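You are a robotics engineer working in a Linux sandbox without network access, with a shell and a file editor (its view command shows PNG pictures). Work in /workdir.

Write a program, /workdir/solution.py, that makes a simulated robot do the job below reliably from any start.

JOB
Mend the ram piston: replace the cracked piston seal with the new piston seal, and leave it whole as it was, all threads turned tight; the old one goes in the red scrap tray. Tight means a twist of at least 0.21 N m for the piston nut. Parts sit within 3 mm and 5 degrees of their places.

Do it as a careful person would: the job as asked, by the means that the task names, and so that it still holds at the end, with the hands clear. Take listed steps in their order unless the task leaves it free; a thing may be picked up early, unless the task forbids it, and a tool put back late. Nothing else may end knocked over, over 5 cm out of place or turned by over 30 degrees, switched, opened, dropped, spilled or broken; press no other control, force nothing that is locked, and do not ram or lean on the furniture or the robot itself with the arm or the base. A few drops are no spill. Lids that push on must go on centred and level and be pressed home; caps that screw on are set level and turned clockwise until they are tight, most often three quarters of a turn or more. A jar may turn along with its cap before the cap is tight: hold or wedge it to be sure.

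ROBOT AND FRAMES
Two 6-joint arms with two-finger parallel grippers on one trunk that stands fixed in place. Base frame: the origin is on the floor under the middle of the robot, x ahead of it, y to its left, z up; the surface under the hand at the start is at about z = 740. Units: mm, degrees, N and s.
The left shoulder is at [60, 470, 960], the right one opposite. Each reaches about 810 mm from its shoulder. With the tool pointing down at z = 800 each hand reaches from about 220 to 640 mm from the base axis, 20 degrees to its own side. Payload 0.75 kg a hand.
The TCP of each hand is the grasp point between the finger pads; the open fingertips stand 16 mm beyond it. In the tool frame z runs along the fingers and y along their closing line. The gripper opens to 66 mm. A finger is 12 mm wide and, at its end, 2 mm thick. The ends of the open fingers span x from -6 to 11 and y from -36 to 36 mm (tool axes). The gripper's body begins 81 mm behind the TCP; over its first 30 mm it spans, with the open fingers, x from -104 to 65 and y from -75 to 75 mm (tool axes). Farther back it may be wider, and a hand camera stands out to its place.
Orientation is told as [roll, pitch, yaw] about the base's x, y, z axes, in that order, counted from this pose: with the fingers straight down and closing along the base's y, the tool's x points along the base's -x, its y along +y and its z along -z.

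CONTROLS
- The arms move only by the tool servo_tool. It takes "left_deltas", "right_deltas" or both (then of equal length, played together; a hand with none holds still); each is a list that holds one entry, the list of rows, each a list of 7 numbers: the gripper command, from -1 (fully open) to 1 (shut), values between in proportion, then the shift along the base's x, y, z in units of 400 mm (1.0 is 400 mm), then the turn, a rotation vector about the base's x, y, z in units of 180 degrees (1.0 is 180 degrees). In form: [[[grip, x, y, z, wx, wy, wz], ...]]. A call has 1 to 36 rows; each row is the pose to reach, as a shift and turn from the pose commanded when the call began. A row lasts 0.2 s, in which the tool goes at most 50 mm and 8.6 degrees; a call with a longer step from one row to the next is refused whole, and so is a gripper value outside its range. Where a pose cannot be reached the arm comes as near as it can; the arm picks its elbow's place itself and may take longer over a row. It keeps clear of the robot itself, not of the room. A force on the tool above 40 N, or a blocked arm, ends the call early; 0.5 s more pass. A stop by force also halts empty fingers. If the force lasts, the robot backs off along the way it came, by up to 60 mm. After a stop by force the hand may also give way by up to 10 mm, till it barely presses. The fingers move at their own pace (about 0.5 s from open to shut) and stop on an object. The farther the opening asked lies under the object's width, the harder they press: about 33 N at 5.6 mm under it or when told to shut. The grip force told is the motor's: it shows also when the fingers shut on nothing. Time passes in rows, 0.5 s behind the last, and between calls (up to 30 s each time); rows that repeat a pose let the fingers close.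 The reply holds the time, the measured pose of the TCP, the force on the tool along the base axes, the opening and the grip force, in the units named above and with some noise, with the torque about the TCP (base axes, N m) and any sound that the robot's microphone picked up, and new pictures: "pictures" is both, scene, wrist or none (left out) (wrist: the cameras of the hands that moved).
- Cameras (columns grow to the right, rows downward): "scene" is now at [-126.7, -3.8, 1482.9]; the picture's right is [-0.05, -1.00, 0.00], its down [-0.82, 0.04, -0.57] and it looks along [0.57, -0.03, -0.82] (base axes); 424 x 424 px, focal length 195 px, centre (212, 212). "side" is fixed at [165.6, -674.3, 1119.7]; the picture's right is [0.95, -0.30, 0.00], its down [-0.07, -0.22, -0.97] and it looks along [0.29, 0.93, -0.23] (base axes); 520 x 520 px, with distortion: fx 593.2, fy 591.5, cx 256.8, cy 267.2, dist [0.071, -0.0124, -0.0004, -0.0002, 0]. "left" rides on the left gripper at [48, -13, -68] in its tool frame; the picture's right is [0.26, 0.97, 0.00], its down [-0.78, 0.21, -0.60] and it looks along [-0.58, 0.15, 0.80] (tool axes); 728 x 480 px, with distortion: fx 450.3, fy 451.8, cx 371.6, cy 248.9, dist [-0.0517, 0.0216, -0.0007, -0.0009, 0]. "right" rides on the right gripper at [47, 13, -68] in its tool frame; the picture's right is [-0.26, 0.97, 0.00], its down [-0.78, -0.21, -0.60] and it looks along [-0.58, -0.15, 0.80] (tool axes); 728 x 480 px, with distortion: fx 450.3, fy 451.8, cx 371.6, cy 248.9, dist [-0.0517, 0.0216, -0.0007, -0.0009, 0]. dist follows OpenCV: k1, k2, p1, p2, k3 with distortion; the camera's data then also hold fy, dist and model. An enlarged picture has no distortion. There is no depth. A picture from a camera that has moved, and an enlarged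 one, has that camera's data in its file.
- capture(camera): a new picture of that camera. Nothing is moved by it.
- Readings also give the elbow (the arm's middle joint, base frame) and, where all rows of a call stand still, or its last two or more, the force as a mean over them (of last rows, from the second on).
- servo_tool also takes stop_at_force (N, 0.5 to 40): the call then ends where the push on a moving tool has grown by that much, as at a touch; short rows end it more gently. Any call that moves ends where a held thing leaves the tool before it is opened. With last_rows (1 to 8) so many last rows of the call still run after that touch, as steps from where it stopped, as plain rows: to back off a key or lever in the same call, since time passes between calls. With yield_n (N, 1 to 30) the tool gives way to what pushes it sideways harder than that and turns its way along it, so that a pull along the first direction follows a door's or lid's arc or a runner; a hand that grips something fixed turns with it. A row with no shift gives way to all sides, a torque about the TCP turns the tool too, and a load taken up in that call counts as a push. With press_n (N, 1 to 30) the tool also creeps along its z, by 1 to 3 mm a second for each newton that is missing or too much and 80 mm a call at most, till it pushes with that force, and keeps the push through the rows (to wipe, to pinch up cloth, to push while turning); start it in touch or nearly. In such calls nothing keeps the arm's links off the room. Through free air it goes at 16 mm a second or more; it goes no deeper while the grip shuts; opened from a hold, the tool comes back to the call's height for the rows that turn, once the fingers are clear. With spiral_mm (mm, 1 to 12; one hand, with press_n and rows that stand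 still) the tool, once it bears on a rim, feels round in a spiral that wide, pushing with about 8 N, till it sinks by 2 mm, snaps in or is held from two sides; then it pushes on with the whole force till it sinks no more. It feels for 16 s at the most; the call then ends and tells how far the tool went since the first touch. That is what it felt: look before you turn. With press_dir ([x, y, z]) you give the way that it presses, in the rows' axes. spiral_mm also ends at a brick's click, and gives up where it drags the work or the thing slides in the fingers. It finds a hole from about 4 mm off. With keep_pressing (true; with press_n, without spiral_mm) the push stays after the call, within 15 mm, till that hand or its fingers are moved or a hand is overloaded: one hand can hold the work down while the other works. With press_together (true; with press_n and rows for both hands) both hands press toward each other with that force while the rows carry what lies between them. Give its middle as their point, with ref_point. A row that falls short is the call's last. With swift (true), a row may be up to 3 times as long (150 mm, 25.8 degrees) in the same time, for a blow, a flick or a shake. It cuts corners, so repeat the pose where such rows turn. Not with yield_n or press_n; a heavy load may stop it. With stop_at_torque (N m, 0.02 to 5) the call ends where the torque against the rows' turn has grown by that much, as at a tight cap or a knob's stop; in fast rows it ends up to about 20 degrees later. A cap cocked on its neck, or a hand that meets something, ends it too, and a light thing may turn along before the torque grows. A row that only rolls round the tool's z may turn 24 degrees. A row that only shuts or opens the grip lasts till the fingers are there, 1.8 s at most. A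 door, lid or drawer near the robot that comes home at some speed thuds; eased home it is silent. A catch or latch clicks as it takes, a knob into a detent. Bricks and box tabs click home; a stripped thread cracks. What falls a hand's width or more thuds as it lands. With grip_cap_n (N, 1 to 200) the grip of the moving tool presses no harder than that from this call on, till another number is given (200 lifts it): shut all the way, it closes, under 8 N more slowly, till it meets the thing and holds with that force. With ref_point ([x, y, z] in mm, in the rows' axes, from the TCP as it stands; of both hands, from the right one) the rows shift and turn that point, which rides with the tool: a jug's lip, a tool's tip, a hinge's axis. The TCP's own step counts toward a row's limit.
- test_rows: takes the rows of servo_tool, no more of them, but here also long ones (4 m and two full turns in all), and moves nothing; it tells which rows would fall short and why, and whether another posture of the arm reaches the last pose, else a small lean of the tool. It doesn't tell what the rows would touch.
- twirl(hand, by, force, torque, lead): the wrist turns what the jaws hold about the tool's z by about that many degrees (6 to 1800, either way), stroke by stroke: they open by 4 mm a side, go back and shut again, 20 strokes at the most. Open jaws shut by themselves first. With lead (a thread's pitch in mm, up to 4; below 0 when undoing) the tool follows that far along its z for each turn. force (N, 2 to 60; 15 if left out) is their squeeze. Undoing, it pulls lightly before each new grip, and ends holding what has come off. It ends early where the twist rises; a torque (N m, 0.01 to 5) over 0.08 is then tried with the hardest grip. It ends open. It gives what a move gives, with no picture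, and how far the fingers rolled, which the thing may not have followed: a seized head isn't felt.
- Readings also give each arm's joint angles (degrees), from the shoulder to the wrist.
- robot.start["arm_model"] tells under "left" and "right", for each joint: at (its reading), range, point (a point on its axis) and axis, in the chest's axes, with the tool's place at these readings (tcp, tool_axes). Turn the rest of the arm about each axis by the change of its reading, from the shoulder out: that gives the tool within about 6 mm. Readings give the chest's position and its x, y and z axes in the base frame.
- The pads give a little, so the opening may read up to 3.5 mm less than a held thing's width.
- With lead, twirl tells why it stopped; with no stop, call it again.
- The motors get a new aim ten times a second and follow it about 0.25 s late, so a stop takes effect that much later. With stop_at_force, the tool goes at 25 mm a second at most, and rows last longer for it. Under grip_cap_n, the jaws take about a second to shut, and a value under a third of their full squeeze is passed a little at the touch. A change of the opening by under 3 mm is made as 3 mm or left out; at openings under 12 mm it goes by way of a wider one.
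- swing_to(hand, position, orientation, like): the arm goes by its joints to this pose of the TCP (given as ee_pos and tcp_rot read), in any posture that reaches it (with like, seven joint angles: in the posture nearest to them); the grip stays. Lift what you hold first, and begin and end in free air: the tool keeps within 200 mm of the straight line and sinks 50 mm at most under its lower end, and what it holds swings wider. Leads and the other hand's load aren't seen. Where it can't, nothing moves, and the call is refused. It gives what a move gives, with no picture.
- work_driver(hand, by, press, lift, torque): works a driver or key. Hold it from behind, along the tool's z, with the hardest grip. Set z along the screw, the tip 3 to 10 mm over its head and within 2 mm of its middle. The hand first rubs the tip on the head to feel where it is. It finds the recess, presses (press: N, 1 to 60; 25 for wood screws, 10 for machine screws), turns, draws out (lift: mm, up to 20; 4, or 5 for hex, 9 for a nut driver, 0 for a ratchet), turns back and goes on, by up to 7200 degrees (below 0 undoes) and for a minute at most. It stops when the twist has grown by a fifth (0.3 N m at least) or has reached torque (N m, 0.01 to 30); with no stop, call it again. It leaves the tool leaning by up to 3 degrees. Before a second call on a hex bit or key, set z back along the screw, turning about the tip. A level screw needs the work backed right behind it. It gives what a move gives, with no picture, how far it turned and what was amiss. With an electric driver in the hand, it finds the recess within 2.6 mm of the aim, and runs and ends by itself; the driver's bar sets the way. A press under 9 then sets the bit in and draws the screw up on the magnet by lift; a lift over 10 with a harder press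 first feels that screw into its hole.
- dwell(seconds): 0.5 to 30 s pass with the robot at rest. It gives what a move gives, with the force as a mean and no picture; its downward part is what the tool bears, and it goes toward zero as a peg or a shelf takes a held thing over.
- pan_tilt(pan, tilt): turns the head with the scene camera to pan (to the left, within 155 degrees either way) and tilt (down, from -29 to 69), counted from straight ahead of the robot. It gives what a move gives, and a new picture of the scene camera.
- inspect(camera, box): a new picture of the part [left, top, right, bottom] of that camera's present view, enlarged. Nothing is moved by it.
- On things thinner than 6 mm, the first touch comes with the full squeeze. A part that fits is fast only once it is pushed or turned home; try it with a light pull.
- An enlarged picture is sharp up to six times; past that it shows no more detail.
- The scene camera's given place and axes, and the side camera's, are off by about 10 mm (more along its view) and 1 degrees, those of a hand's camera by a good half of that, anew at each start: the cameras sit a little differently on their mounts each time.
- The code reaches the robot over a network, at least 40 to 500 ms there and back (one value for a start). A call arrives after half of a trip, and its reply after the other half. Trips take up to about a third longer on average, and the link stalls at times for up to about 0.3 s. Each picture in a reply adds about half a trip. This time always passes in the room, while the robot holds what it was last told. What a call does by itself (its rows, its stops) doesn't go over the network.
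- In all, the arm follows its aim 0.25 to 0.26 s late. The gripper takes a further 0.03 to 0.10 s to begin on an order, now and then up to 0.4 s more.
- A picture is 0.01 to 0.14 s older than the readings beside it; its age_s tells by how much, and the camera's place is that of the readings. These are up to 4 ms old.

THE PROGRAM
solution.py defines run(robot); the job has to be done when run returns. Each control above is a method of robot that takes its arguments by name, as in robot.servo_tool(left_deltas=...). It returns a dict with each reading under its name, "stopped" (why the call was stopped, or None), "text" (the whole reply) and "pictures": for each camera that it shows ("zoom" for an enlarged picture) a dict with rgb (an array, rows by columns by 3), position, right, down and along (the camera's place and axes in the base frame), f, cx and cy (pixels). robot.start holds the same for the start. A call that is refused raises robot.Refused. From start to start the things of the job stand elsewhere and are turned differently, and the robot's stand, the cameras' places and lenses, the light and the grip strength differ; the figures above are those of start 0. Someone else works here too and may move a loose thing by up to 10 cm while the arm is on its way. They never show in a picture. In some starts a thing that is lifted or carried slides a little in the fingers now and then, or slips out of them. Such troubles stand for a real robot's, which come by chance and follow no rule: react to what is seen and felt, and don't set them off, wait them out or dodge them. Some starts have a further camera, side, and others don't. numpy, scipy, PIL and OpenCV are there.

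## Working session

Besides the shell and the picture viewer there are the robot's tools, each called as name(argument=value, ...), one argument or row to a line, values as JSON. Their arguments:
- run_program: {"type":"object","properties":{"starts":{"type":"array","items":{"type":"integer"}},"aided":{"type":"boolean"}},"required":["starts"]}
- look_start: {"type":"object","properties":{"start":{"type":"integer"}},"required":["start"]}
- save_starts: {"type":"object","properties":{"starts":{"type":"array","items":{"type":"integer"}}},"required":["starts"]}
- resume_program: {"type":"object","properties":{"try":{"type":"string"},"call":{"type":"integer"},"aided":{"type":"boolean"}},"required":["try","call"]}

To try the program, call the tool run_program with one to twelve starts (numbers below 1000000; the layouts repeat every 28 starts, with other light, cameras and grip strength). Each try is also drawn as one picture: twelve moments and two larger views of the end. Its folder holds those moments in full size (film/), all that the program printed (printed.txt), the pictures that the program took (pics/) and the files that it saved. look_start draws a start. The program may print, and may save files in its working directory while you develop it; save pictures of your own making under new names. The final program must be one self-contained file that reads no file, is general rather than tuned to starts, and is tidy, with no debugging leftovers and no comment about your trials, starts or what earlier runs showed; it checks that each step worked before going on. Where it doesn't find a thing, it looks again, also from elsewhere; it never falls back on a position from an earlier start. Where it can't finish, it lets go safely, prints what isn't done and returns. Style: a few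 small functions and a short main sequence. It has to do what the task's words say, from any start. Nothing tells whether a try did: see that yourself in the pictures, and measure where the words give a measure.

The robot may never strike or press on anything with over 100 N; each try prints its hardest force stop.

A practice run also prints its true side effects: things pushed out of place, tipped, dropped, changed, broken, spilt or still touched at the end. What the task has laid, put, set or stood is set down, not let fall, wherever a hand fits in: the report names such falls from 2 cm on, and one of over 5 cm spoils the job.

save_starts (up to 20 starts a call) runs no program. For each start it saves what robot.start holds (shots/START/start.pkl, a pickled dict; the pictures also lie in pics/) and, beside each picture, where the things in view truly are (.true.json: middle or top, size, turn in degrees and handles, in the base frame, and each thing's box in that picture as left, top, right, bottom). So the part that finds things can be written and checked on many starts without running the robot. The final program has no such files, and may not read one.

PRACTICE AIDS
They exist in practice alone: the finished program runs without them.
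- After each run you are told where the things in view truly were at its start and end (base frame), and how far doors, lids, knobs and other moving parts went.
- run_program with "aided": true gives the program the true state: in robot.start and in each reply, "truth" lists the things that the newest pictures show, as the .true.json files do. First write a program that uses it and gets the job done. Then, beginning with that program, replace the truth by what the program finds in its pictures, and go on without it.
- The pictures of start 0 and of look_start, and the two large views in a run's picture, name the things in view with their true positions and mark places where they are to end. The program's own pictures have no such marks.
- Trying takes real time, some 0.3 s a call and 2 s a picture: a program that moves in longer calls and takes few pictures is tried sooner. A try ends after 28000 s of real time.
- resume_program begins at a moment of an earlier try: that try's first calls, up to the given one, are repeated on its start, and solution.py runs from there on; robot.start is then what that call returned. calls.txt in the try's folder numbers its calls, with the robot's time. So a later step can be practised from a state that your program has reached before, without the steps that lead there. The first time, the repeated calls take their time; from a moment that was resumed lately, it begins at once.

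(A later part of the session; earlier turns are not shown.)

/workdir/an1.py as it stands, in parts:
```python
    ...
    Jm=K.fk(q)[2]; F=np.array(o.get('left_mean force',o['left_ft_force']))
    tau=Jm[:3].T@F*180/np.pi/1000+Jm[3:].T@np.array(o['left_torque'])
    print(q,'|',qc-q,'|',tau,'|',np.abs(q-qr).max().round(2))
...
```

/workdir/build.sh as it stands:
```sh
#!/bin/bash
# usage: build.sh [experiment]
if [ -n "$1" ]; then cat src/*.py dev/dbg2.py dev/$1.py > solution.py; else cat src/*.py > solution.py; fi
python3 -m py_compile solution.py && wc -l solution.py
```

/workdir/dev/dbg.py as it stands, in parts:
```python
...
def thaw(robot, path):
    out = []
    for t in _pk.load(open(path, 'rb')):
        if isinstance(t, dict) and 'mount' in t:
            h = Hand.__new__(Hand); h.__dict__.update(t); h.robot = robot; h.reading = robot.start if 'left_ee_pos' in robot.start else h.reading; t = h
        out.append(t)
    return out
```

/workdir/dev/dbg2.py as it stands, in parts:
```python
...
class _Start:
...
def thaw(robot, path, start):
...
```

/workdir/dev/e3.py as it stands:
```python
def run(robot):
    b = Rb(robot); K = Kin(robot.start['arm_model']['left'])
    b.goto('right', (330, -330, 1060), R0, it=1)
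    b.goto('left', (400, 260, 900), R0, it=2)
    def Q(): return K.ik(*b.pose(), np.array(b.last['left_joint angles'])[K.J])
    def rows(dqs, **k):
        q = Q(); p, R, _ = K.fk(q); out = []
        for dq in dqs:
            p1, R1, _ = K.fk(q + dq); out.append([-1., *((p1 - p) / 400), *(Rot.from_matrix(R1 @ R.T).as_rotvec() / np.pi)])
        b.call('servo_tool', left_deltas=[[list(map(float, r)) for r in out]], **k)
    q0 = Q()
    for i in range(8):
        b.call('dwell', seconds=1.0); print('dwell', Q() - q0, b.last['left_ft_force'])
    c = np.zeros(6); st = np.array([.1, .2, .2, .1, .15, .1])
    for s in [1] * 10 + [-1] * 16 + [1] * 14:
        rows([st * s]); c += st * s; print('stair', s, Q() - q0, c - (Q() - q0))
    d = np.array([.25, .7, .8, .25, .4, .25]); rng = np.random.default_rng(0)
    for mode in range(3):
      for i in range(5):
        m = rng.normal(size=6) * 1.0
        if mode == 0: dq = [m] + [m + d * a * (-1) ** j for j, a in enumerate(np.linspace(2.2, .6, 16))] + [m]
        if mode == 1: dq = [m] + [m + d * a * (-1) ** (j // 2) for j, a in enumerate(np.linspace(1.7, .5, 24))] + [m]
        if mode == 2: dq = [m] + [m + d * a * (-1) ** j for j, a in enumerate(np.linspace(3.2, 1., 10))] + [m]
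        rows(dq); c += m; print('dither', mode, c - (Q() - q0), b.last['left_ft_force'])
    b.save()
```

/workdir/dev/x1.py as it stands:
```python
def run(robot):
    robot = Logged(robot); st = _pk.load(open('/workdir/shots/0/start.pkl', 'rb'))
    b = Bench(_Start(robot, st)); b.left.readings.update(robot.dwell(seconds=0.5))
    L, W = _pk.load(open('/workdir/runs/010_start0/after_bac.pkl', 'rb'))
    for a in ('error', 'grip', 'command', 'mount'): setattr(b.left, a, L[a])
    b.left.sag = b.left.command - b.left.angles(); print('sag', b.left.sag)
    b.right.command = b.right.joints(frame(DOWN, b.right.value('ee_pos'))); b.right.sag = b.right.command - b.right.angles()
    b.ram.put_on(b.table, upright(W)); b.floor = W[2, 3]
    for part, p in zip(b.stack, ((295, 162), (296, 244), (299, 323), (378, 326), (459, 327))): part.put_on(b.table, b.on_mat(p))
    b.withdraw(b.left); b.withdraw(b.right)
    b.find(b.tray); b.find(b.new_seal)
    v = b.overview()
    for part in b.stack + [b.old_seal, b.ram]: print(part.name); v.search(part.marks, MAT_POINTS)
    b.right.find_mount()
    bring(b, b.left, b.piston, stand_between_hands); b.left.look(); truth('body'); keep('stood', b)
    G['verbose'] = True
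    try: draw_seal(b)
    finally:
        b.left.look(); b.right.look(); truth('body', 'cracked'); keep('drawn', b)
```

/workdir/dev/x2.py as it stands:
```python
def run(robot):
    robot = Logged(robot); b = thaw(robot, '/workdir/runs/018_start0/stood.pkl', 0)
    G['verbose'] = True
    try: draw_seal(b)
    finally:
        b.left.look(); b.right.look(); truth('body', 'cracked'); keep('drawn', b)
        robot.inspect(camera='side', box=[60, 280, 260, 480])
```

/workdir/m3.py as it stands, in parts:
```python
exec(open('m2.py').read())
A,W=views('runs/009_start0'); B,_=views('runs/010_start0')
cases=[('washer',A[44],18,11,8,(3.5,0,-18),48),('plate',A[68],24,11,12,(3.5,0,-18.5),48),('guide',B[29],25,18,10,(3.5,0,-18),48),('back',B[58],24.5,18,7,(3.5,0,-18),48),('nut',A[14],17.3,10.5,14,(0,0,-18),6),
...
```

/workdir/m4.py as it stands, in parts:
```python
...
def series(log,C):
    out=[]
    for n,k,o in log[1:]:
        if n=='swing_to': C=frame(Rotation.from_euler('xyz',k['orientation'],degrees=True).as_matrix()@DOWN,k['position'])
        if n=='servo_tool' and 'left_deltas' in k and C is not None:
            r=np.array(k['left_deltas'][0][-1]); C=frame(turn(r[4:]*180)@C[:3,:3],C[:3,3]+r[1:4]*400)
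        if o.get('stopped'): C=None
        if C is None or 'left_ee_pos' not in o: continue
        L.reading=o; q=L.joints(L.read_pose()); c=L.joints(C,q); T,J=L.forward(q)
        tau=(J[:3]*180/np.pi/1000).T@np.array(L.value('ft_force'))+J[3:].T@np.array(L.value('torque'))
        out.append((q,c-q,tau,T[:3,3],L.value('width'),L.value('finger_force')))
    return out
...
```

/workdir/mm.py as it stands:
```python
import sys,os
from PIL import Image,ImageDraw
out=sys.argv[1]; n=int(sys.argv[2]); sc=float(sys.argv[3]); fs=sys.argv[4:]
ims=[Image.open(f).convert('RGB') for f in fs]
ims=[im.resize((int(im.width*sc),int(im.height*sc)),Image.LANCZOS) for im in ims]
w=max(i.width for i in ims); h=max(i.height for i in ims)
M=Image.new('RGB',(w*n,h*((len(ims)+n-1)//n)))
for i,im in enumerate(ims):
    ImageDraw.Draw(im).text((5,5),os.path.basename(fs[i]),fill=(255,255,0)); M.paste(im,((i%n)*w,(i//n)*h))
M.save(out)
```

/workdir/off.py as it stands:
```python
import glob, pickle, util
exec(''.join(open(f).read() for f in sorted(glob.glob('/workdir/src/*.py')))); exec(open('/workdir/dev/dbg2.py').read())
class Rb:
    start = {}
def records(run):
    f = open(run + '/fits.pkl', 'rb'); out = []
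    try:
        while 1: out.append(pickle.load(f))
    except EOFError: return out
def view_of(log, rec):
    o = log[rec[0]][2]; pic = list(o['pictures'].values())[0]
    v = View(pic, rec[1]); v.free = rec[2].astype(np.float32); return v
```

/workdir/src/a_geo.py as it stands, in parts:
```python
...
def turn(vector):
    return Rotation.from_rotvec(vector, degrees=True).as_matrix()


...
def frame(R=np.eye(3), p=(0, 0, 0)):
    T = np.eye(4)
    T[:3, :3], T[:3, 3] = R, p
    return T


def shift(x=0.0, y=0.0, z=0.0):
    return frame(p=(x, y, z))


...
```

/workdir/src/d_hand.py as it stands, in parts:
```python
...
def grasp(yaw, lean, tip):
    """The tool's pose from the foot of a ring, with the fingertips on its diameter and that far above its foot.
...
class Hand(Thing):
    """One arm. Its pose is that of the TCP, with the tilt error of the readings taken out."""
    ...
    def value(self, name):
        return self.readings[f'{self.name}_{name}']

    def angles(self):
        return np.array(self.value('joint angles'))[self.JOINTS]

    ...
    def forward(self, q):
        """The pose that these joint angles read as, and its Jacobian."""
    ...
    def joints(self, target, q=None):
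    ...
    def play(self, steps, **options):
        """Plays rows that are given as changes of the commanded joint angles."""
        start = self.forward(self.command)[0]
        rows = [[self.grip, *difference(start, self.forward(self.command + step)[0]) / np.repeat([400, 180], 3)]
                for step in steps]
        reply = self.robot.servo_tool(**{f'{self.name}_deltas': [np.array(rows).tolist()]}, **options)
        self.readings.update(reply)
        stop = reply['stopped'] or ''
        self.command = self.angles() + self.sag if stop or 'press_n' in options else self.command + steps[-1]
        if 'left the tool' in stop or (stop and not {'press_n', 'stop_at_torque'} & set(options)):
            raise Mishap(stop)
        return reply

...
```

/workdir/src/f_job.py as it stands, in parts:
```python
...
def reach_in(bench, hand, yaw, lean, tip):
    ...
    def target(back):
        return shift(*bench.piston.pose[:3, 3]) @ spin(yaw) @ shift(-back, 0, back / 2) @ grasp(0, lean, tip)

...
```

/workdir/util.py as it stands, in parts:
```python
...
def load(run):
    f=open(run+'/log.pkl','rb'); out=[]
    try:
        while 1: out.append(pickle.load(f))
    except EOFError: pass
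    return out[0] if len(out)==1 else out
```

resume_program(
  try="018_start0",
  call=292,
  aided=true,
)

```text
start 0: the program crashed; ended at 539 s after 23 calls; force stops 0; side effects: rp piston is still touched; rp guide0 is still touched; picture: runs/019_start0/film.png
truly, at the start (base frame, mm): piston body middle [460.0, 180.0, 854.0], turned -90.0 degrees; guide ring middle [460.0, 180.0, 842.0], turned -90.0 degrees; back-up ring middle [460.0, 180.0, 850.0], turned -90.0 degrees; new piston seal middle [544.0, 334.0, 746.0], turned -79.0 degrees; back-up ring middle [460.0, 180.0, 869.0], turned -90.0 degrees; guide ring middle [460.0, 180.0, 878.0], turned -90.0 degrees; piston end plate middle [460.0, 180.0, 888.0], turned -90.0 degrees; thrust washer middle [460.0, 180.0, 898.0], turned -90.0 degrees; piston nut middle [460.0, 180.0, 909.0], turned -90.0 degrees; cracked piston seal middle [460.0, 180.0, 860.0], turned -90.0 degrees; scrap top [460.0, -105.0, 744.0], turned -90.0 degrees; red scrap tray middle [460.0, -105.0, 757.0], turned -90.0 degrees
truly, at the end (base frame, mm): piston body middle [313.0, 3.0, 769.0], turned -88.0 degrees; guide ring middle [313.0, 2.0, 757.0], turned -88.0 degrees; back-up ring middle [313.0, 3.0, 765.0], turned -88.0 degrees; new piston seal middle [544.0, 334.0, 746.0], turned -79.0 degrees; back-up ring middle [295.0, 162.0, 743.0], turned -88.0 degrees; guide ring middle [296.0, 244.0, 745.0], turned -88.0 degrees; piston end plate middle [299.0, 323.0, 746.0], turned -96.0 degrees; thrust washer middle [378.0, 326.0, 744.0], turned -92.0 degrees; piston nut middle [459.0, 327.0, 747.0], turned -150.0 degrees; cracked piston seal middle [313.0, 3.0, 775.0], turned -88.0 degrees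; scrap top [460.0, -105.0, 744.0], turned -90.0 degrees; red scrap tray middle [460.0, -105.0, 757.0], turned -90.0 degrees
.6, 0.3, -1.0] Tz 0.07 w 65.5
    #9 search [329.6   6.7 745.4] 0.60
    #9 fit piston body on table q 0.73 [316.7   7.  747.1] [ 0.3  0.2 -4. ] moved [ 0.1  0.3 -0.3] tilt 0.3
    #10 l move(1) [318.1  16.3 769.8] [-35.4 -35.3 -84.2] F [-1.2, 2.1, 1.1] Tz -0.03 w 65.5
    #11 l move(1) [317.   16.5 766.8] [-35.  -34.9 -85.1] F [0.1, 0.9, 0.7] Tz -0.04 w 65.5
    #11 l settle(2) miss [-0.2 -0.8  0.9 -0.3  0.   0.1] [317.   16.5 766.8] [-35.  -34.9 -85.1] F [0.1, 0.9, 0.7] Tz -0.04 w 65.5
    #12 l jaws(1) 0.0 [317.9  15.4 767.8] [-34.7 -35.5 -85.3] F [1.2, -1.2, 0.6] Tz 0.03 w 48.5
    #13 l move(1) [318.8  13.8 766.9] [-35.4 -36.  -84.5] F [-1.1, 4.6, 7.6] Tz -0.02 w 48.5
    #14 l move(1) [320.2  11.5 767. ] [-35.7 -36.4 -84.9] F [-2.0, 4.7, 8.9] Tz -0.05 w 48.5
    #15 l move(1) [320.8  10.3 766.9] [-35.8 -36.8 -84.8] F [-1.3, 2.3, 9.3] Tz 0.02 w 48.5
    #16 l move(1) [321.3   9.5 767. ] [-35.9 -37.1 -84.9] F [-2.2, 2.5, 10.1] Tz 0.06 w 48.5
    #17 l move(1) [321.6   8.6 766.5] [-36.  -37.5 -85. ] F [-1.9, 6.1, 13.9] Tz -0.17 w 48.2
    #17 l push(5) -8.0 -> 6.7 [321.6   8.6 766.5] [-36.  -37.5 -85. ] F [-1.9, 6.1, 13.9] Tz -0.17 w 48.2
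    #18 r move(1) [313.8 -65.7 821. ] [ 43.4 -40.3  83. ] F [-1.3, -1.6, 0.2] Tz 0.02 w 66.0
    #19 r move(1) [317.7 -64.  823.4] [ 41.3 -41.3  82.8] F [0.8, 0.2, -0.7] Tz 0.06 w 66.0
    #19 r settle(1) miss [-0.9  0.2  0.4 -0.  -0.1  0.1] [317.7 -64.  823.4] [ 41.3 -41.3  82.8] F [0.8, 0.2, -0.7] Tz 0.06 w 66.0
    #20 search [301.8   6.9 744.2] 0.01
    #20 fit piston body on table q 0.32 [297.2   1.6 744.9] [-3.3  0.4 -4. ] moved [-19.6  -5.3  -2.3] tilt 3.3
      truth [('piston bo', [313.0, 3.0, 769.0], 0), ('cracked p', [313.0, 3.0, 775.0], 0)]
KEEP drawn #22 t 538.5
Traceback (most recent call last):
  File "solution.py", line 966, in run
    try: draw_seal(b)
         ~~~~~~~~~^^^
  File "solution.py", line 876, in draw_seal
    reach_in(bench, right, 90, 53, seal.place[2, 3] + 1)
    ~~~~~~~~^^^^^^^^^^^^^^^^^^^^^^^^^^^^^^^^^^^^^^^^^^^^
  File "solution.py", line 866, in reach_in
    sight_from_side(bench, hand, yaw)
    ~~~~~~~~~~~~~~~^^^^^^^^^^^^^^^^^^
  File "solution.py", line 854, in sight_from_side
    raise Mishap('the piston is not in sight')
<run_path>.Mishap: the piston is not in sight
```

```bash
cd /workdir; head -16 runs/019_start0/printed.txt; python3 mm.py /tmp/m.png 2 0.9 runs/019_start0/ov009* runs/019_start0/ov020* $(ls runs/019_start0/pics/*left.png | tail -1) $(ls runs/019_start0/pics/*zoom.png | tail -1)
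```

```text
    #1 l move(1) [315.3  19.4 833. ] [-0.3 -0.4  0.3] F [2.6, -3.9, -1.6] Tz 0.03 w 65.5
    #2 l move(1) [316.2  86.4 837. ] [-34.8 -36.3 -85.1] F [1.4, -1.8, -1.0] Tz -0.05 w 65.5
    #3 l move(1) [311.   87.9 794.7] [-35.3 -35.2 -84.9] F [-0.2, 0.4, -0.4] Tz 0.06 w 65.5
    #3 l settle(1) miss [ 0.6  0.  -2.6  0.1 -0.   0. ] [311.   87.9 794.7] [-35.3 -35.2 -84.9] F [-0.2, 0.4, -0.4] Tz 0.06 w 65.5
    #4 search [315.6  19.1 754.6] 0.44
    #4 fit piston body on table q 0.78 [315.5   3.8 752.2] [-4.4 -1.4 -2.5] moved [  3.8 -15.3  10.7] tilt 4.6
    #5 l move(1) [313.3  42.3 776.2] [-35.1 -35.  -84.7] F [-1.7, 1.1, 2.2] Tz 0.05 w 65.5
    #5 l settle(1) miss [ 1.1 -1.1  2.6 -0.1 -0.1 -0.2] [313.3  42.3 776.2] [-35.1 -35.  -84.7] F [-1.7, 1.1, 2.2] Tz 0.05 w 65.5
    #6 search [315.4   7.4 748.7] 0.57
    #6 fit piston body on table q 0.81 [316.9   6.7 747.5] [-0.1 -0.6 -3.4] moved [ 2.5 -0.7  1.8] tilt 0.7
    #7 l move(1) [316.   20.6 767.7] [-35.1 -34.8 -85.3] F [-0.9, 1.6, -1.2] Tz -0.05 w 65.5
    #8 l move(1) [316.9  19.4 769.2] [-35.2 -35.2 -85.1] F [-1.6, 0.3, -1.0] Tz 0.07 w 65.5
    #8 l settle(2) miss [-0.3  0.2  0.7  0.   0.1  0.2] [316.9  19.4 769.2] [-35.2 -35.2 -85.1] F [-1.6, 0.3, -1.0] Tz 0.07 w 65.5
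    #9 search [329.6   6.7 745.4] 0.60
    #9 fit piston body on table q 0.73 [316.7   7.  747.1] [ 0.3  0.2 -4. ] moved [ 0.1  0.3 -0.3] tilt 0.3
    #10 l move(1) [318.1  16.3 769.8] [-35.4 -35.3 -84.2] F [-1.2, 2.1, 1.1] Tz -0.03 w 65.5
```

View /tmp/m.png

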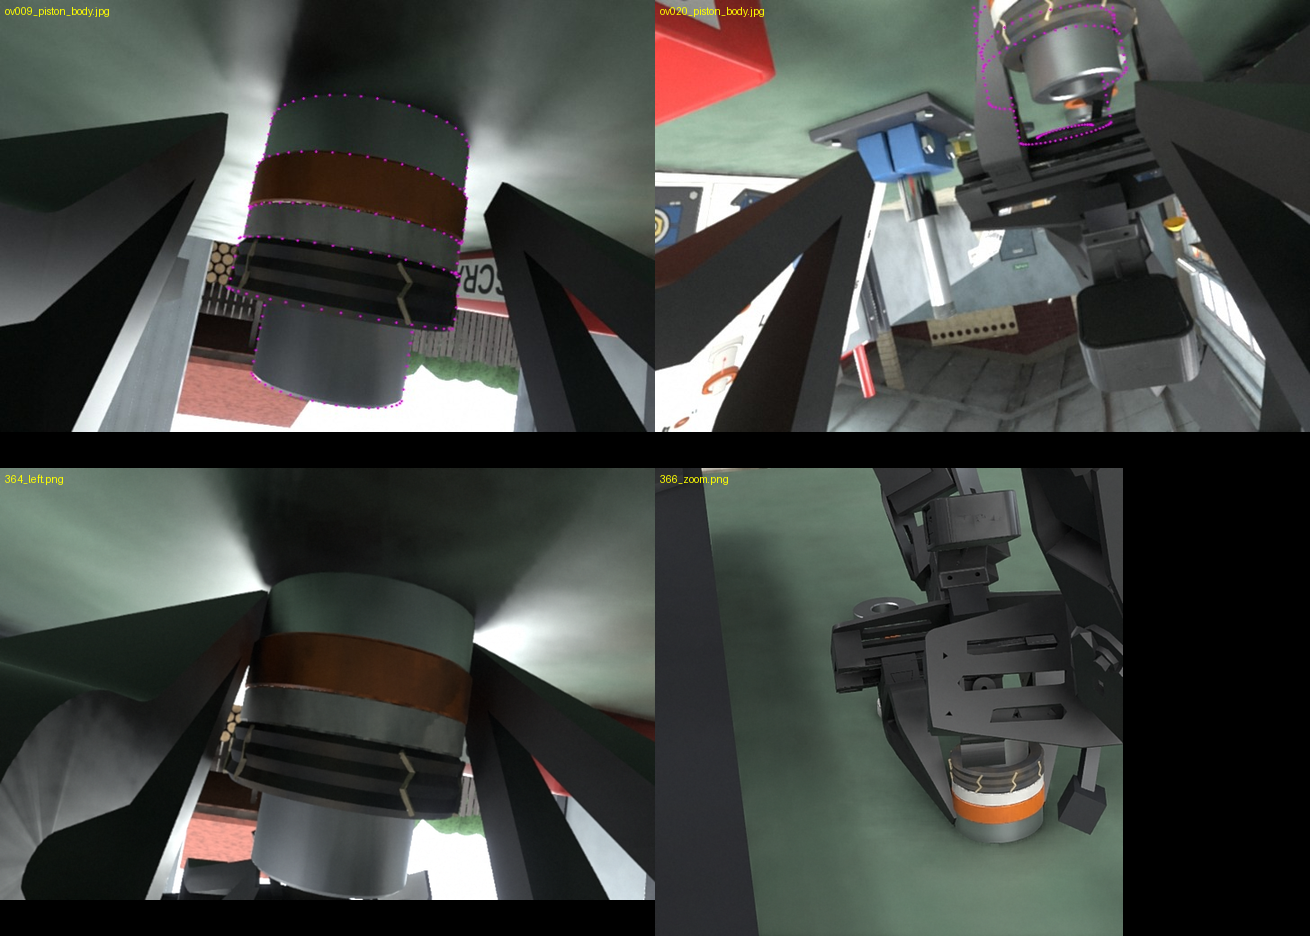

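```bash
cd /workdir; cat > /tmp/k.py <<'E'
exec(open('/workdir/off.py').read())
np.set_printoptions(precision=3)
st=pickle.load(open('shots/0/start.pkl','rb'))
X=[];Y=[]
for run in ('runs/019_start0','runs/018_start0','runs/017_start0','runs/016_start0','runs/015_start0','runs/009_start0'):
    log=util.load(run); rd=dict(st); h=Hand(_Start(None,st),rd,'left'); prev=None
    for n,k,o in log[1:]:
        if 'left_ee_pos' not in o: continue
        rd.update(o); q=h.angles(); T,J=h.forward(q); J=J.copy(); J[:3]*=180/np.pi/1000
        tau=J.T@np.r_[o['left_ft_force'],o['left_torque']]
        if prev is not None and n=='servo_tool' and 'left_deltas' in k and not o['stopped'] and 'press_n' not in k:
            r=np.array(k['left_deltas'][0][-1][1:])*np.repeat([400,180],3)
            if norm(r[:3])<15 and norm(r[3:])<4:
                dq=np.linalg.solve(h.forward(q)[1],r); Y.append(q-prev[0]-dq); X.append(tau-prev[1])
        prev=(q,tau)
X=np.array(X);Y=np.array(Y); print(X.shape)
for j in range(6):
    c=X[:,j]@Y[:,j]/(X[:,j]@X[:,j]); c2=Y[:,j]@Y[:,j]/(X[:,j]@Y[:,j]); print(j,'deg/Nm %.2f %.2f'%(c,c2),'corr %.2f'%np.corrcoef(X[:,j],Y[:,j])[0,1],'sd',X[:,j].std().round(2),Y[:,j].std().round(2))
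E
python3 /tmp/k.py
```

```text
(160, 6)
0 deg/Nm 0.02 1.31 corr 0.13 sd 0.42 0.07
1 deg/Nm 0.11 0.44 corr 0.49 sd 0.94 0.2
2 deg/Nm 0.04 0.71 corr 0.22 sd 1.14 0.18
3 deg/Nm 0.06 7.64 corr 0.08 sd 0.19 0.12
4 deg/Nm 0.20 0.63 corr 0.57 sd 0.7 0.25
5 deg/Nm 1.51 9.73 corr 0.38 sd 0.06 0.23
```

```bash
cd /workdir; cat > /tmp/k.py <<'E'
exec(open('/workdir/off.py').read())
np.set_printoptions(precision=2)
st=pickle.load(open('shots/0/start.pkl','rb'))
for run,lo,hi in (('runs/019_start0',11,18),('runs/018_start0',37,45),('runs/015_start0',1,200),('runs/016_start0',1,200)):
    log=util.load(run); rd=dict(st); h=Hand(_Start(None,st),rd,'left'); prev=None; lag=np.zeros(6); print(run)
    for i,(n,k,o) in enumerate(log[1:],1):
        if 'left_ee_pos' not in o or i<lo or i>hi: continue
        rd.update(o); q=h.angles(); T,J=h.forward(q); J=J.copy(); J[:3]*=180/np.pi/1000
        tau=J.T@np.r_[o['left_ft_force'],o['left_torque']]
        if prev is not None and n=='servo_tool' and 'left_deltas' in k:
            r=np.array(k['left_deltas'][0][-1][1:])*np.repeat([400,180],3)
            if norm(r[:3])>15 or norm(r[3:])>4 or o['stopped']: lag*=0
            else:
                lag+=q-prev-np.linalg.solve(h.forward(q)[1],r)
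                if abs(o['left_ft_force'][2])>7: print(i,'lag',lag,'tau',tau,o['left_ft_force'],o['left_torque'],T[:3,3].round())
        prev=q
E
python3 /tmp/k.py | head -60
```

```text
runs/019_start0
13 lag [-0.   -0.79  0.15  0.62  0.26  0.02] tau [-0.67 -3.02 -0.4   0.27  0.8   0.21] [-1.1, 4.6, 7.6] [-0.15, 0.3, -0.02] [319.  14. 767.]
14 lag [-0.   -1.02 -0.21  0.28  0.51  0.17] tau [-0.25 -3.82 -0.76  0.14  0.98 -0.03] [-2.0, 4.7, 8.9] [-0.2, 0.0, -0.05] [320.  11. 767.]
15 lag [-0.   -1.21 -0.31  0.52  0.66  0.01] tau [-0.02 -4.6  -1.87  0.35  1.11 -0.08] [-1.3, 2.3, 9.3] [-0.25, -0.12, 0.02] [321.  10. 767.]
16 lag [-0.   -1.36 -0.33  0.51  0.72 -0.01] tau [ 0.3  -4.82 -1.75  0.35  1.27 -0.02] [-2.2, 2.5, 10.1] [-0.21, -0.08, 0.06] [321.  10. 767.]
17 lag [ 0.   -1.47 -0.35  0.99  0.88 -0.48] tau [-0.55 -6.1  -1.63  0.27  1.46 -0.02] [-1.9, 6.1, 13.9] [-0.1, 0.12, -0.17] [321.   9. 766.]
runs/018_start0
runs/015_start0
19 lag [-0.    0.29  0.19  0.   -0.48  0.48] tau [ 0.16  4.44  0.92 -0.02 -1.37 -0.07] [5.3, -4.0, -9.7] [0.04, 0.05, -0.07] [458. 186. 904.]
24 lag [ 0.    0.3   0.27  0.   -0.48  0.38] tau [ 0.23  6.07  1.81  0.18 -1.57 -0.03] [5.0, -4.1, -13.4] [-0.19, -0.01, -0.02] [458. 186. 903.]
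29 lag [ 0.1   0.31  0.16  0.   -0.47  0.48] tau [-0.05  8.46  4.19  0.07 -0.95 -0.08] [1.6, -0.9, -18.2] [-0.38, -0.15, -0.05] [458. 186. 904.]
34 lag [-0.    0.31  0.25  0.   -0.46  0.79] tau [ 0.25  8.6   1.3  -0.08 -2.89 -0.11] [12.3, -9.1, -18.5] [0.29, 0.31, -0.12] [458. 186. 904.]
39 lag [-0.    0.32  0.24  0.   -0.56  0.49] tau [ 0.08  8.62  1.86 -0.13 -2.75 -0.1 ] [10.0, -7.1, -19.1] [0.02, -0.05, -0.1] [457. 186. 905.]
runs/016_start0
9 lag [ 0.    0.28 -0.09 -0.1   0.01 -0.02] tau [-0.06  8.15  2.93 -0.05 -1.66 -0.06] [5.6, -3.7, -17.6] [-0.11, -0.02, -0.05] [459. 186. 904.]
14 lag [ 0.    0.27  0.33 -0.1  -0.59  0.48] tau [ 0.43  7.67  2.04  0.22 -2.19  0.01] [7.0, -6.1, -16.9] [-0.14, -0.04, 0.02] [459. 186. 907.]
19 lag [ 0.1   0.26  0.34  0.   -0.5   0.48] tau [-0.28  7.36  1.16 -0.16 -2.64  0.01] [10.6, -6.9, -16.1] [0.07, 0.08, 0.01] [458. 186. 911.]
24 lag [ 0.    0.26  0.34  0.   -0.6   0.48] tau [ 0.22  8.29  3.15 -0.04 -1.62 -0.1 ] [4.9, -3.8, -17.8] [-0.08, -0.1, -0.1] [459. 187. 913.]
29 lag [ 0.1   0.36  0.24  0.   -0.4   0.58] tau [-0.48 10.74  3.92 -0.33 -2.    0.03] [8.2, -4.7, -22.4] [0.17, 0.14, 0.02] [458. 186. 915.]
34 lag [ 0.1   0.15 -0.45 -0.1   0.5   0.68] tau [ 0.02  9.31  3.69 -0.08 -1.76  0.01] [5.2, -3.8, -19.9] [-0.09, -0.14, 0.01] [458. 186. 921.]
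```

```bash
cd /workdir; python3 - <<'E'
p='src/f_job.py'; s=open(p).read()
s=s.replace("shift(-back, 0, back / 2) @ grasp(0, lean, tip)","shift(-back, 0, back / 60 * max(5, 30 - tip)) @ grasp(0, lean, tip)")
open(p,'w').write(s)
E
./build.sh x2
```

```text
969 solution.py
```

resume_program(
  try="018_start0",
  call=292,
  aided=true,
)

```text
start 0: the program crashed; ended at 591 s after 54 calls; force stops 1, the hardest at 40 N; side effects: rp piston is still touched; picture: runs/020_start0/film.png
truly, at the start (base frame, mm): piston body middle [460.0, 180.0, 854.0], turned -90.0 degrees; guide ring middle [460.0, 180.0, 842.0], turned -90.0 degrees; back-up ring middle [460.0, 180.0, 850.0], turned -90.0 degrees; new piston seal middle [544.0, 334.0, 746.0], turned -79.0 degrees; back-up ring middle [460.0, 180.0, 869.0], turned -90.0 degrees; guide ring middle [460.0, 180.0, 878.0], turned -90.0 degrees; piston end plate middle [460.0, 180.0, 888.0], turned -90.0 degrees; thrust washer middle [460.0, 180.0, 898.0], turned -90.0 degrees; piston nut middle [460.0, 180.0, 909.0], turned -90.0 degrees; cracked piston seal middle [460.0, 180.0, 860.0], turned -90.0 degrees; scrap top [460.0, -105.0, 744.0], turned -90.0 degrees; red scrap tray middle [460.0, -105.0, 757.0], turned -90.0 degrees
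truly, at the end (base frame, mm): piston body middle [302.0, -12.0, 772.0], turned -81.0 degrees; guide ring middle [301.0, -11.0, 761.0], turned -87.0 degrees; back-up ring middle [301.0, -12.0, 769.0], turned -85.0 degrees; new piston seal middle [544.0, 334.0, 746.0], turned -79.0 degrees; back-up ring middle [295.0, 162.0, 743.0], turned -88.0 degrees; guide ring middle [296.0, 244.0, 745.0], turned -88.0 degrees; piston end plate middle [299.0, 323.0, 746.0], turned -96.0 degrees; thrust washer middle [378.0, 326.0, 744.0], turned -92.0 degrees; piston nut middle [459.0, 327.0, 747.0], turned -150.0 degrees; cracked piston seal middle [301.0, -14.0, 780.0], turned -81.0 degrees; scrap top [460.0, -105.0, 744.0], turned -90.0 degrees; red scrap tray middle [460.0, -105.0, 757.0], turned -90.0 degrees
0.3  -2.4 799. ] [ 41.6 -40.5  83. ] F [2.1, 5.9, -3.8] Tz 0.06 w 33.5
    #39 r move(1) [290.6  -3.9 799.8] [ 41.2 -40.   83.1] F [2.6, 5.2, -3.6] Tz -0.06 w 33.2
    #40 r move(1) [290.1  -5.8 800.2] [ 41.  -39.6  83.1] F [4.1, 6.4, -6.4] Tz 0.03 w 33.2
    #41 r move(1) [290.5  -7.1 801. ] [ 40.9 -39.   83. ] F [4.0, 5.8, -15.2] Tz 0.02 w 33.2
    #42 r move(1) [290.7  -8.9 801.7] [ 40.8 -38.6  82.9] F [5.1, 7.3, -17.4] Tz 0.0 w 33.2
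    #43 r move(1) [290.1 -10.3 802.2] [ 40.7 -38.2  82.6] F [5.6, 9.1, -19.8] Tz 0.03 w 33.0
    #44 r move(1) [289.7 -11.8 802.8] [ 40.5 -37.6  82.7] F [6.2, 7.7, -22.6] Tz 0.05 w 33.0
    #45 r move(1) [289.6 -12.6 803.4] [ 40.4 -37.5  82.6] F [7.0, 8.9, -21.6] Tz -0.13 w 33.0
    #46 l move(1) [314.2   1.5 766.9] [-36.9 -37.6 -85.8] F [-2.2, -3.2, 9.6] Tz 0.01 w 46.5
    #46 l push(1) -1.6 -> -0.9 [314.2   1.5 766.9] [-36.9 -37.6 -85.8] F [-2.2, -3.2, 9.6] Tz 0.01 w 46.5
    #47 r move(1) [288.8 -13.5 804.6] [ 40.5 -37.   82.8] F [6.4, 8.0, -23.6] Tz -0.16 w 32.8
    #48 r move(1) [288.6 -13.9 804.8] [ 40.5 -36.8  82.5] F [6.7, 9.2, -25.4] Tz -0.19 w 32.8
    #49 r move(1) [288.  -15.1 804.4] [ 40.5 -36.3  82.7] F [8.1, 10.7, -28.9] Tz -0.04 w 32.5
    #50 r move(1) [286.9 -16.  804.9] [ 40.4 -35.7  82.5] F [11.5, 12.4, -29.1] Tz 0.0 w 32.5
   !! #51 stopped in row 4 (right hand): the force on the tool passed its limit at 40 N (the readings are from after the stop); the commanded pose is now the measured one []
      truth [('piston bo', [302.0, -12.0, 772.0], 9), ('cracked p', [301.0, -14.0, 780.0], 7)]
KEEP drawn #53 t 590.6
Traceback (most recent call last):
  File "solution.py", line 966, in run
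    try: draw_seal(b)
         ~~~~~~~~~^^^
  File "solution.py", line 886, in draw_seal
    right.move(shift(z=4) @ right.pose, 2)
    ~~~~~~~~~~^^^^^^^^^^^^^^^^^^^^^^^^^^^^
  File "solution.py", line 932, in g
    r = f(self, *a, **k)
  File "solution.py", line 521, in move
    self.play([*led, led[-1], led[-1], path[-1]])
    ~~~~~~~~~^^^^^^^^^^^^^^^^^^^^^^^^^^^^^^^^^^^^
  File "solution.py", line 504, in play
    raise Mishap(stop)
<run_path>.Mishap: stopped in row 4 (right hand): the force on the tool passed its limit at 40 N (the readings are from after the stop); the commanded pose is now the measured one
```

```bash
cd /workdir; sed -n '19,56p' runs/020_start0/printed.txt | cut -c1-150; python3 mm.py /tmp/m.png 2 0.9 $(ls runs/020_start0/ov0* | tail -1) $(ls runs/020_start0/pics/*right.png | tail -1) $(ls runs/020_start0/pics/*left.png | tail -1) $(ls runs/020_start0/pics/*zoom.png | tail -1)
```

```text
    #12 l settle(3) miss [ 0.7  0.5 -0.1 -0.1  0.1  0.2] [316.4  15.3 768.3] [-35.1 -35.1 -85.2] F [-0.4, -1.1, -1.6] Tz 0.01 w 65.5
    #13 l jaws(1) 0.0 [316.3  15.3 768.2] [-35.  -35.1 -85.2] F [0.0, 0.0, -0.3] Tz -0.11 w 48.8
    #14 l move(1) [319.2  12.8 768. ] [-35.6 -36.1 -84.9] F [-0.9, 0.6, 2.6] Tz -0.05 w 48.8
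    #15 l move(1) [320.6  10.7 768.2] [-36.1 -36.9 -84.6] F [-2.5, 3.6, 9.2] Tz 0.02 w 48.8
    #16 l move(1) [321.5   9.5 768. ] [-36.1 -37.1 -84.7] F [-0.4, 3.6, 8.8] Tz -0.09 w 48.8
    #17 l move(1) [321.7   9.1 767.9] [-36.3 -37.1 -85. ] F [-1.8, 3.6, 12.8] Tz -0.17 w 48.8
    #17 l push(4) -8.0 -> 7.7 [321.7   9.1 767.9] [-36.3 -37.1 -85. ] F [-1.8, 3.6, 12.8] Tz -0.17 w 48.8
    #18 r move(1) [314.5 -66.3 796.2] [ 43.  -40.4  83. ] F [-2.3, -1.5, 0.1] Tz -0.01 w 66.0
    #19 r move(1) [316.6 -63.8 798.3] [ 41.8 -41.2  82.9] F [0.2, -0.6, -1.5] Tz 0.08 w 66.0
    #19 r settle(1) miss [ 0.5  0.1  1.  -0.2 -0.4 -0.2] [316.6 -63.8 798.3] [ 41.8 -41.2  82.9] F [0.2, -0.6, -1.5] Tz 0.08 w 66.0
    #20 search [290.1   6.9 730.6] 0.50
    #20 fit piston body on table q 0.65 [290.    4.4 730. ] [-3.9 -1.1 -2.8] moved [-27.1  -2.5 -17.7] tilt 4.0
    #21 r move(1) [288.6 -27.5 784.6] [ 41.3 -41.4  82.8] F [-0.9, -0.9, -0.3] Tz 0.09 w 66.0
    #21 r settle(1) miss [ 0.2  0.8 -0.6 -0.  -0.   0.1] [288.6 -27.5 784.6] [ 41.3 -41.4  82.8] F [-0.9, -0.9, -0.3] Tz 0.09 w 66.0
    #22 search [294.8   8.9 735.2] 0.42
    #22 fit piston body on table q 0.65 [292.9  11.8 734.9] [ 2.8  0.4 -2.4] moved [ 4.2  2.9 -0.3] tilt 2.8
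    #23 r move(1) [294.9  -3.6 780.3] [ 41.1 -41.4  82.8] F [0.0, 0.1, 1.0] Tz -0.03 w 66.0
    #24 r move(1) [293.3  -4.7 779.4] [ 41.1 -41.5  83.3] F [1.0, 1.3, -2.8] Tz -0.07 w 66.0
    #24 r settle(2) miss [-0.1 -0.6  0.7  0.2  0.4 -0.2] [293.3  -4.7 779.4] [ 41.1 -41.5  83.3] F [1.0, 1.3, -2.8] Tz -0.07 w 66.0
    #25 search [294.2   9.3 732.1] 0.41
    #25 fit piston body on table q 0.53 [294.6   9.7 732.2] [-0.8  0.1 -2.7] moved [ 1.4  0.4 -0.9] tilt 0.8
    #26 r move(1) [292.7  -2.6 777.9] [ 41.3 -40.7  82.8] F [-1.4, -1.4, 0.4] Tz 0.05 w 66.0
    #27 r move(1) [295.5   1.2 780. ] [ 41.5 -41.7  82.6] F [-0.6, 0.1, -0.7] Tz -0.05 w 66.0
    #28 r move(1) [295.2   0.9 779.8] [ 41.3 -41.9  83.3] F [0.0, 2.3, -1.3] Tz -0.01 w 66.0
    #29 r move(1) [293.6   0.  779.1] [ 41.7 -41.1  83. ] F [0.5, 1.6, -1.8] Tz 0.08 w 66.0
    #30 r move(1) [294.9  -0.  779.3] [ 41.4 -41.4  82.8] F [0.6, 2.2, -2.4] Tz 0.02 w 66.0
    #30 r settle(5) miss [-0.2 -0.2 -0.2 -0.1 -0.1  0.1] [294.9  -0.  779.3] [ 41.4 -41.4  82.8] F [0.6, 2.2, -2.4] Tz 0.02 w 66.0
    #31 r jaws(1) 0.0 [294.6  -0.2 779.1] [ 41.4 -41.2  82.9] F [2.1, 0.7, 0.3] Tz 0.21 w 49.0
    #32 r move(1) [293.9  -1.1 779.2] [ 41.4 -40.7  82.8] F [2.5, 4.3, -3.1] Tz 0.15 w 49.0
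    #33 r move(1) [292.5  -2.6 779.5] [ 41.1 -40.3  82.8] F [2.3, 7.0, -8.5] Tz -0.18 w 49.0
    #34 r move(1) [292.   -3.7 779.5] [ 41.1 -40.1  82.9] F [2.2, 6.7, -9.6] Tz -0.18 w 49.0
    #35 r move(1) [290.8  -5.5 779.8] [ 41.  -39.4  83.1] F [2.9, 5.1, -11.2] Tz -0.01 w 49.0
    #36 r move(1) [289.7  -6.8 780.5] [ 40.7 -38.9  83. ] F [4.1, 6.6, -14.6] Tz 0.02 w 49.0
    #37 r move(1) [288.7  -7.7 781.2] [ 40.6 -38.4  83.1] F [4.4, 8.6, -18.8] Tz -0.12 w 49.0
    #38 r move(1) [290.3  -2.4 799. ] [ 41.6 -40.5  83. ] F [2.1, 5.9, -3.8] Tz 0.06 w 33.5
    #39 r move(1) [290.6  -3.9 799.8] [ 41.2 -40.   83.1] F [2.6, 5.2, -3.6] Tz -0.06 w 33.2
    #40 r move(1) [290.1  -5.8 800.2] [ 41.  -39.6  83.1] F [4.1, 6.4, -6.4] Tz 0.03 w 33.2
    #41 r move(1) [290.5  -7.1 801. ] [ 40.9 -39.   83. ] F [4.0, 5.8, -15.2] Tz 0.02 w 33.2
```

View /tmp/m.png

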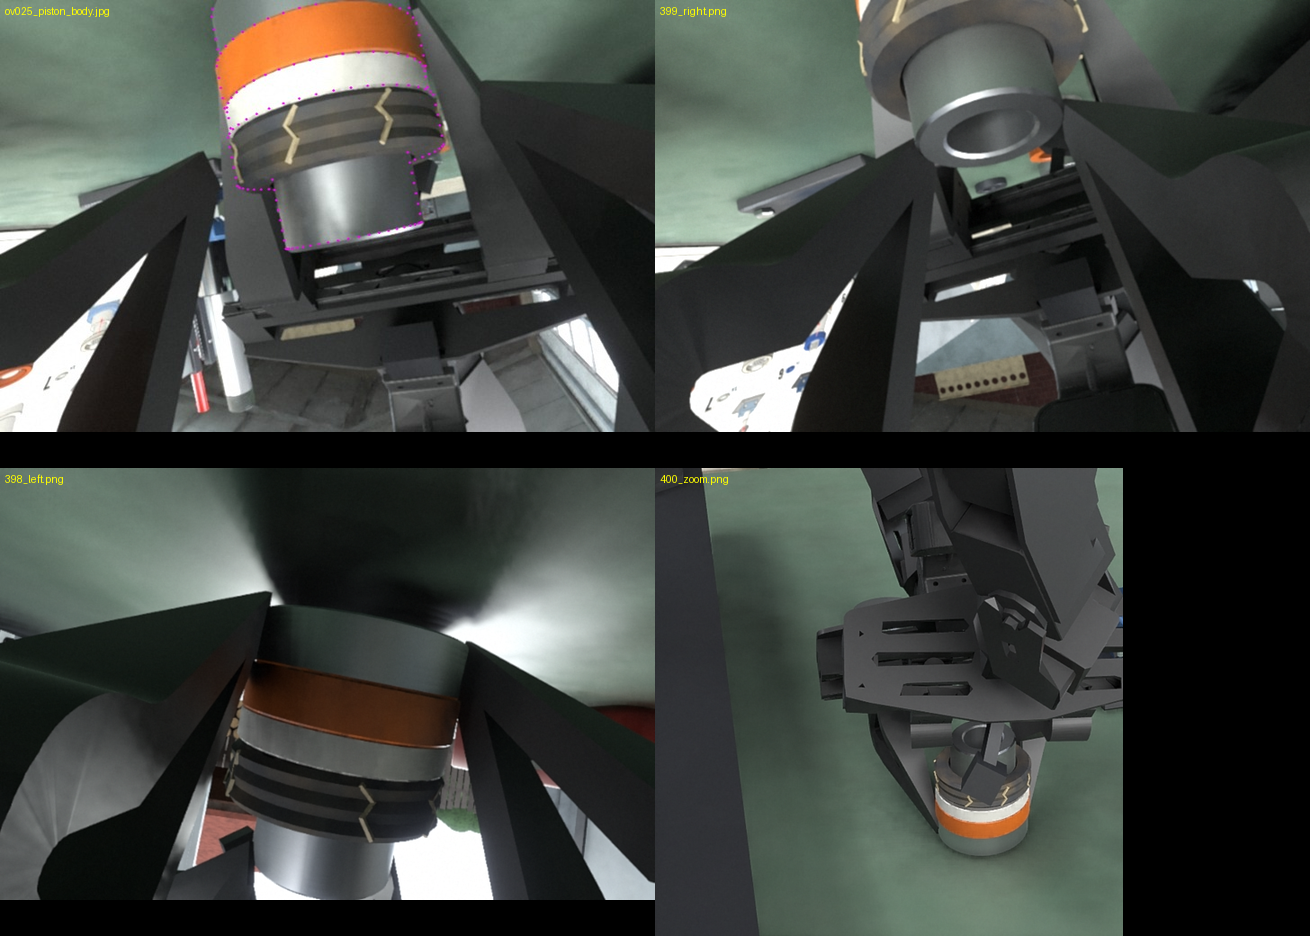

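```bash
cd /workdir; cat > /tmp/k.py <<'E'
exec(open('/workdir/off.py').read())
np.set_printoptions(precision=2)
run='runs/020_start0'; log=util.load(run); b=thaw(Rb,'runs/018_start0/stood.pkl',0)
for h,lo,hi in ((b.left,12,17),(b.right,30,50)):
    T=h.forward(h.command)[0]; qc=h.command; X=[];Y=[]
    for i,(n,k,o) in enumerate(log[1:],1):
        if h.name+'_deltas' not in k: continue
        r=np.array(k[h.name+'_deltas'][0][-1][1:])*np.repeat([400,180],3); T=frame(turn(r[3:])@T[:3,:3],T[:3,3]+r[:3]); h.readings.update(o); qc=h.joints(T,h.angles())
        q=h.angles(); J=h.forward(q)[1].copy(); J[:3]*=180/np.pi/1000; tau=J.T@np.r_[h.value('ft_force'),h.value('torque')]
        if lo<=i<=hi: print(i,'lag',q-qc,'tau',tau,h.value('ft_force'),h.value('torque')); X.append(tau); Y.append(q-qc)
    X=np.array(X);Y=np.array(Y); print('deg/Nm',np.array([np.polyfit(X[:,j],Y[:,j],1)[0] for j in range(6)]),'corr',np.array([np.corrcoef(X[:,j],Y[:,j])[0,1] for j in range(6)]), 'q',q)
E
python3 /tmp/k.py
```

```text
12 lag [ 0.14  1.17  0.38 -0.41 -0.26  0.13] tau [ 0.45  0.72  0.23 -0.07 -0.04 -0.  ] [-0.4, -1.1, -1.6] [0.03, -0.01, 0.01]
13 lag [ 0.24  1.07  0.38 -0.41 -0.46  0.23] tau [ 0.11  0.08  0.01 -0.09  0.07 -0.09] [0.0, 0.0, -0.3] [-0.08, -0.02, -0.11]
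14 lag [ 0.04  0.3   0.3  -0.32  0.01  0.29] tau [ 0.31 -1.   -0.18  0.06  0.43  0.1 ] [-0.9, 0.6, 2.6] [0.04, 0.17, -0.05]
15 lag [-0.06 -0.16  0.34  0.31  0.5  -0.05] tau [ 0.19 -4.1  -1.07  0.24  1.19  0.01] [-2.5, 3.6, 9.2] [-0.23, 0.0, 0.02]
16 lag [-0.06 -0.28  0.12  0.18  0.56  0.29] tau [-0.67 -3.82 -1.14  0.33  0.9   0.16] [-0.4, 3.6, 8.8] [-0.02, 0.29, -0.09]
17 lag [-0.16 -0.5  -0.1  -0.44  0.72  0.83] tau [ 0.06 -5.92 -2.1   0.38  1.64  0.03] [-1.8, 3.6, 12.8] [-0.16, 0.18, -0.17]
deg/Nm [0.15 0.26 0.19 0.79 0.69 0.47] corr [0.39 0.96 0.89 0.48 0.95 0.14] q [  51.1   41.3  105.8  107.2   31.5 -138.4]
30 lag [-0.48  0.91  0.1  -1.06  1.36  0.45] tau [ 0.25  0.79 -0.19 -0.   -0.1  -0.04] [0.6, 2.2, -2.4] [0.06, -0.04, 0.02]
31 lag [-0.48  0.91  0.2  -1.36  1.36  0.65] tau [-0.61 -0.54 -0.83  0.06  0.02 -0.12] [2.1, 0.7, 0.3] [0.08, 0.01, 0.21]
32 lag [-0.48  1.35  0.17 -1.35  1.38  0.82] tau [-0.02  0.76 -0.94  0.1  -0.19 -0.05] [2.5, 4.3, -3.1] [-0.03, 0.06, 0.15]
33 lag [-0.38  1.59  0.33 -1.23  1.    0.58] tau [ 0.37  3.03 -0.33  0.12 -0.77 -0.  ] [2.3, 7.0, -8.5] [-0.02, -0.15, -0.18]
34 lag [-0.48  2.13  0.3  -0.89  1.11  0.01] tau [ 0.35  3.75  0.19  0.05 -0.96  0.04] [2.2, 6.7, -9.6] [-0.11, -0.1, -0.18]
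35 lag [-0.48  2.47  0.37 -1.44  1.03  0.33] tau [-0.18  4.52  0.77 -0.13 -1.15 -0.09] [2.9, 5.1, -11.2] [0.1, -0.12, -0.01]
36 lag [-0.38  2.71  0.55 -1.17  0.74  0.34] tau [-0.37  6.07  1.16 -0.13 -1.53  0.02] [4.1, 6.6, -14.6] [0.0, 0.04, 0.02]
37 lag [-0.38  3.06  0.53 -1.47  0.64  0.62] tau [-0.19  7.91  1.7  -0.15 -1.97  0.09] [4.4, 8.6, -18.8] [-0.08, 0.01, -0.12]
38 lag [-0.28  1.8   0.51 -0.45  1.24 -0.43] tau [ 0.43  0.8  -1.31  0.15 -0.09 -0.12] [2.1, 5.9, -3.8] [0.14, -0.11, 0.06]
39 lag [-0.38  2.02  0.43 -1.12  0.94  0.11] tau [-0.08  0.94 -1.08  0.2  -0.41 -0.02] [2.6, 5.2, -3.6] [-0.07, -0.08, -0.06]
40 lag [-0.48  2.35  0.55 -1.16  0.74  0.02] tau [-0.4   2.2  -0.82  0.12 -0.83 -0.03] [4.1, 6.4, -6.4] [-0.2, -0.02, 0.03]
41 lag [-0.58  2.67  0.57 -1.38  0.73  0.41] tau [-0.5   6.75  1.94 -0.35 -1.76 -0.02] [4.0, 5.8, -15.2] [-0.17, -0.01, 0.02]
42 lag [-0.78  3.09  0.6  -1.39  0.72  0.37] tau [-0.67  7.5   1.83 -0.31 -1.99 -0.02] [5.1, 7.3, -17.4] [-0.13, -0.03, 0.0]
43 lag [-0.78  3.31  0.84 -0.98  0.7   0.03] tau [-0.45  8.31  1.75 -0.38 -2.13 -0.12] [5.6, 9.1, -19.8] [-0.06, -0.14, 0.03]
44 lag [-0.78  3.74  0.88 -1.45  0.47  0.46] tau [-1.03  9.77  2.8  -0.48 -2.44 -0.05] [6.2, 7.7, -22.6] [0.05, -0.02, 0.05]
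45 lag [-0.88  4.15  0.82 -1.    0.54 -0.12] tau [-1.29  9.19  2.12 -0.33 -2.69 -0.01] [7.0, 8.9, -21.6] [-0.21, -0.14, -0.13]
47 lag [-0.98  4.47  0.86 -1.04  0.7  -0.11] tau [-1.25 10.03  2.79 -0.42 -2.69 -0.05] [6.4, 8.0, -23.6] [0.13, -0.21, -0.16]
48 lag [-0.98  4.99  0.91 -0.48  0.66 -0.62] tau [-1.14 10.93  3.06 -0.5  -2.97 -0.03] [6.7, 9.2, -25.4] [-0.12, -0.22, -0.19]
49 lag [-0.98  5.51  0.77 -0.6   0.81 -0.73] tau [-1.29 12.23  3.18 -0.62 -3.2  -0.13] [8.1, 10.7, -28.9] [0.03, -0.21, -0.04]
50 lag [-0.98  5.92  0.82 -0.73  0.76 -0.34] tau [-2.41 11.63  1.79 -0.42 -3.62 -0.24] [11.5, 12.4, -29.1] [0.1, -0.33, 0.0]
deg/Nm [ 0.29  0.33  0.14 -0.26  0.2   2.51] corr [ 0.86  0.94  0.81 -0.21  0.8   0.41] q [  53.    31.6  112.1   96.3   27.6 -123. ]
```

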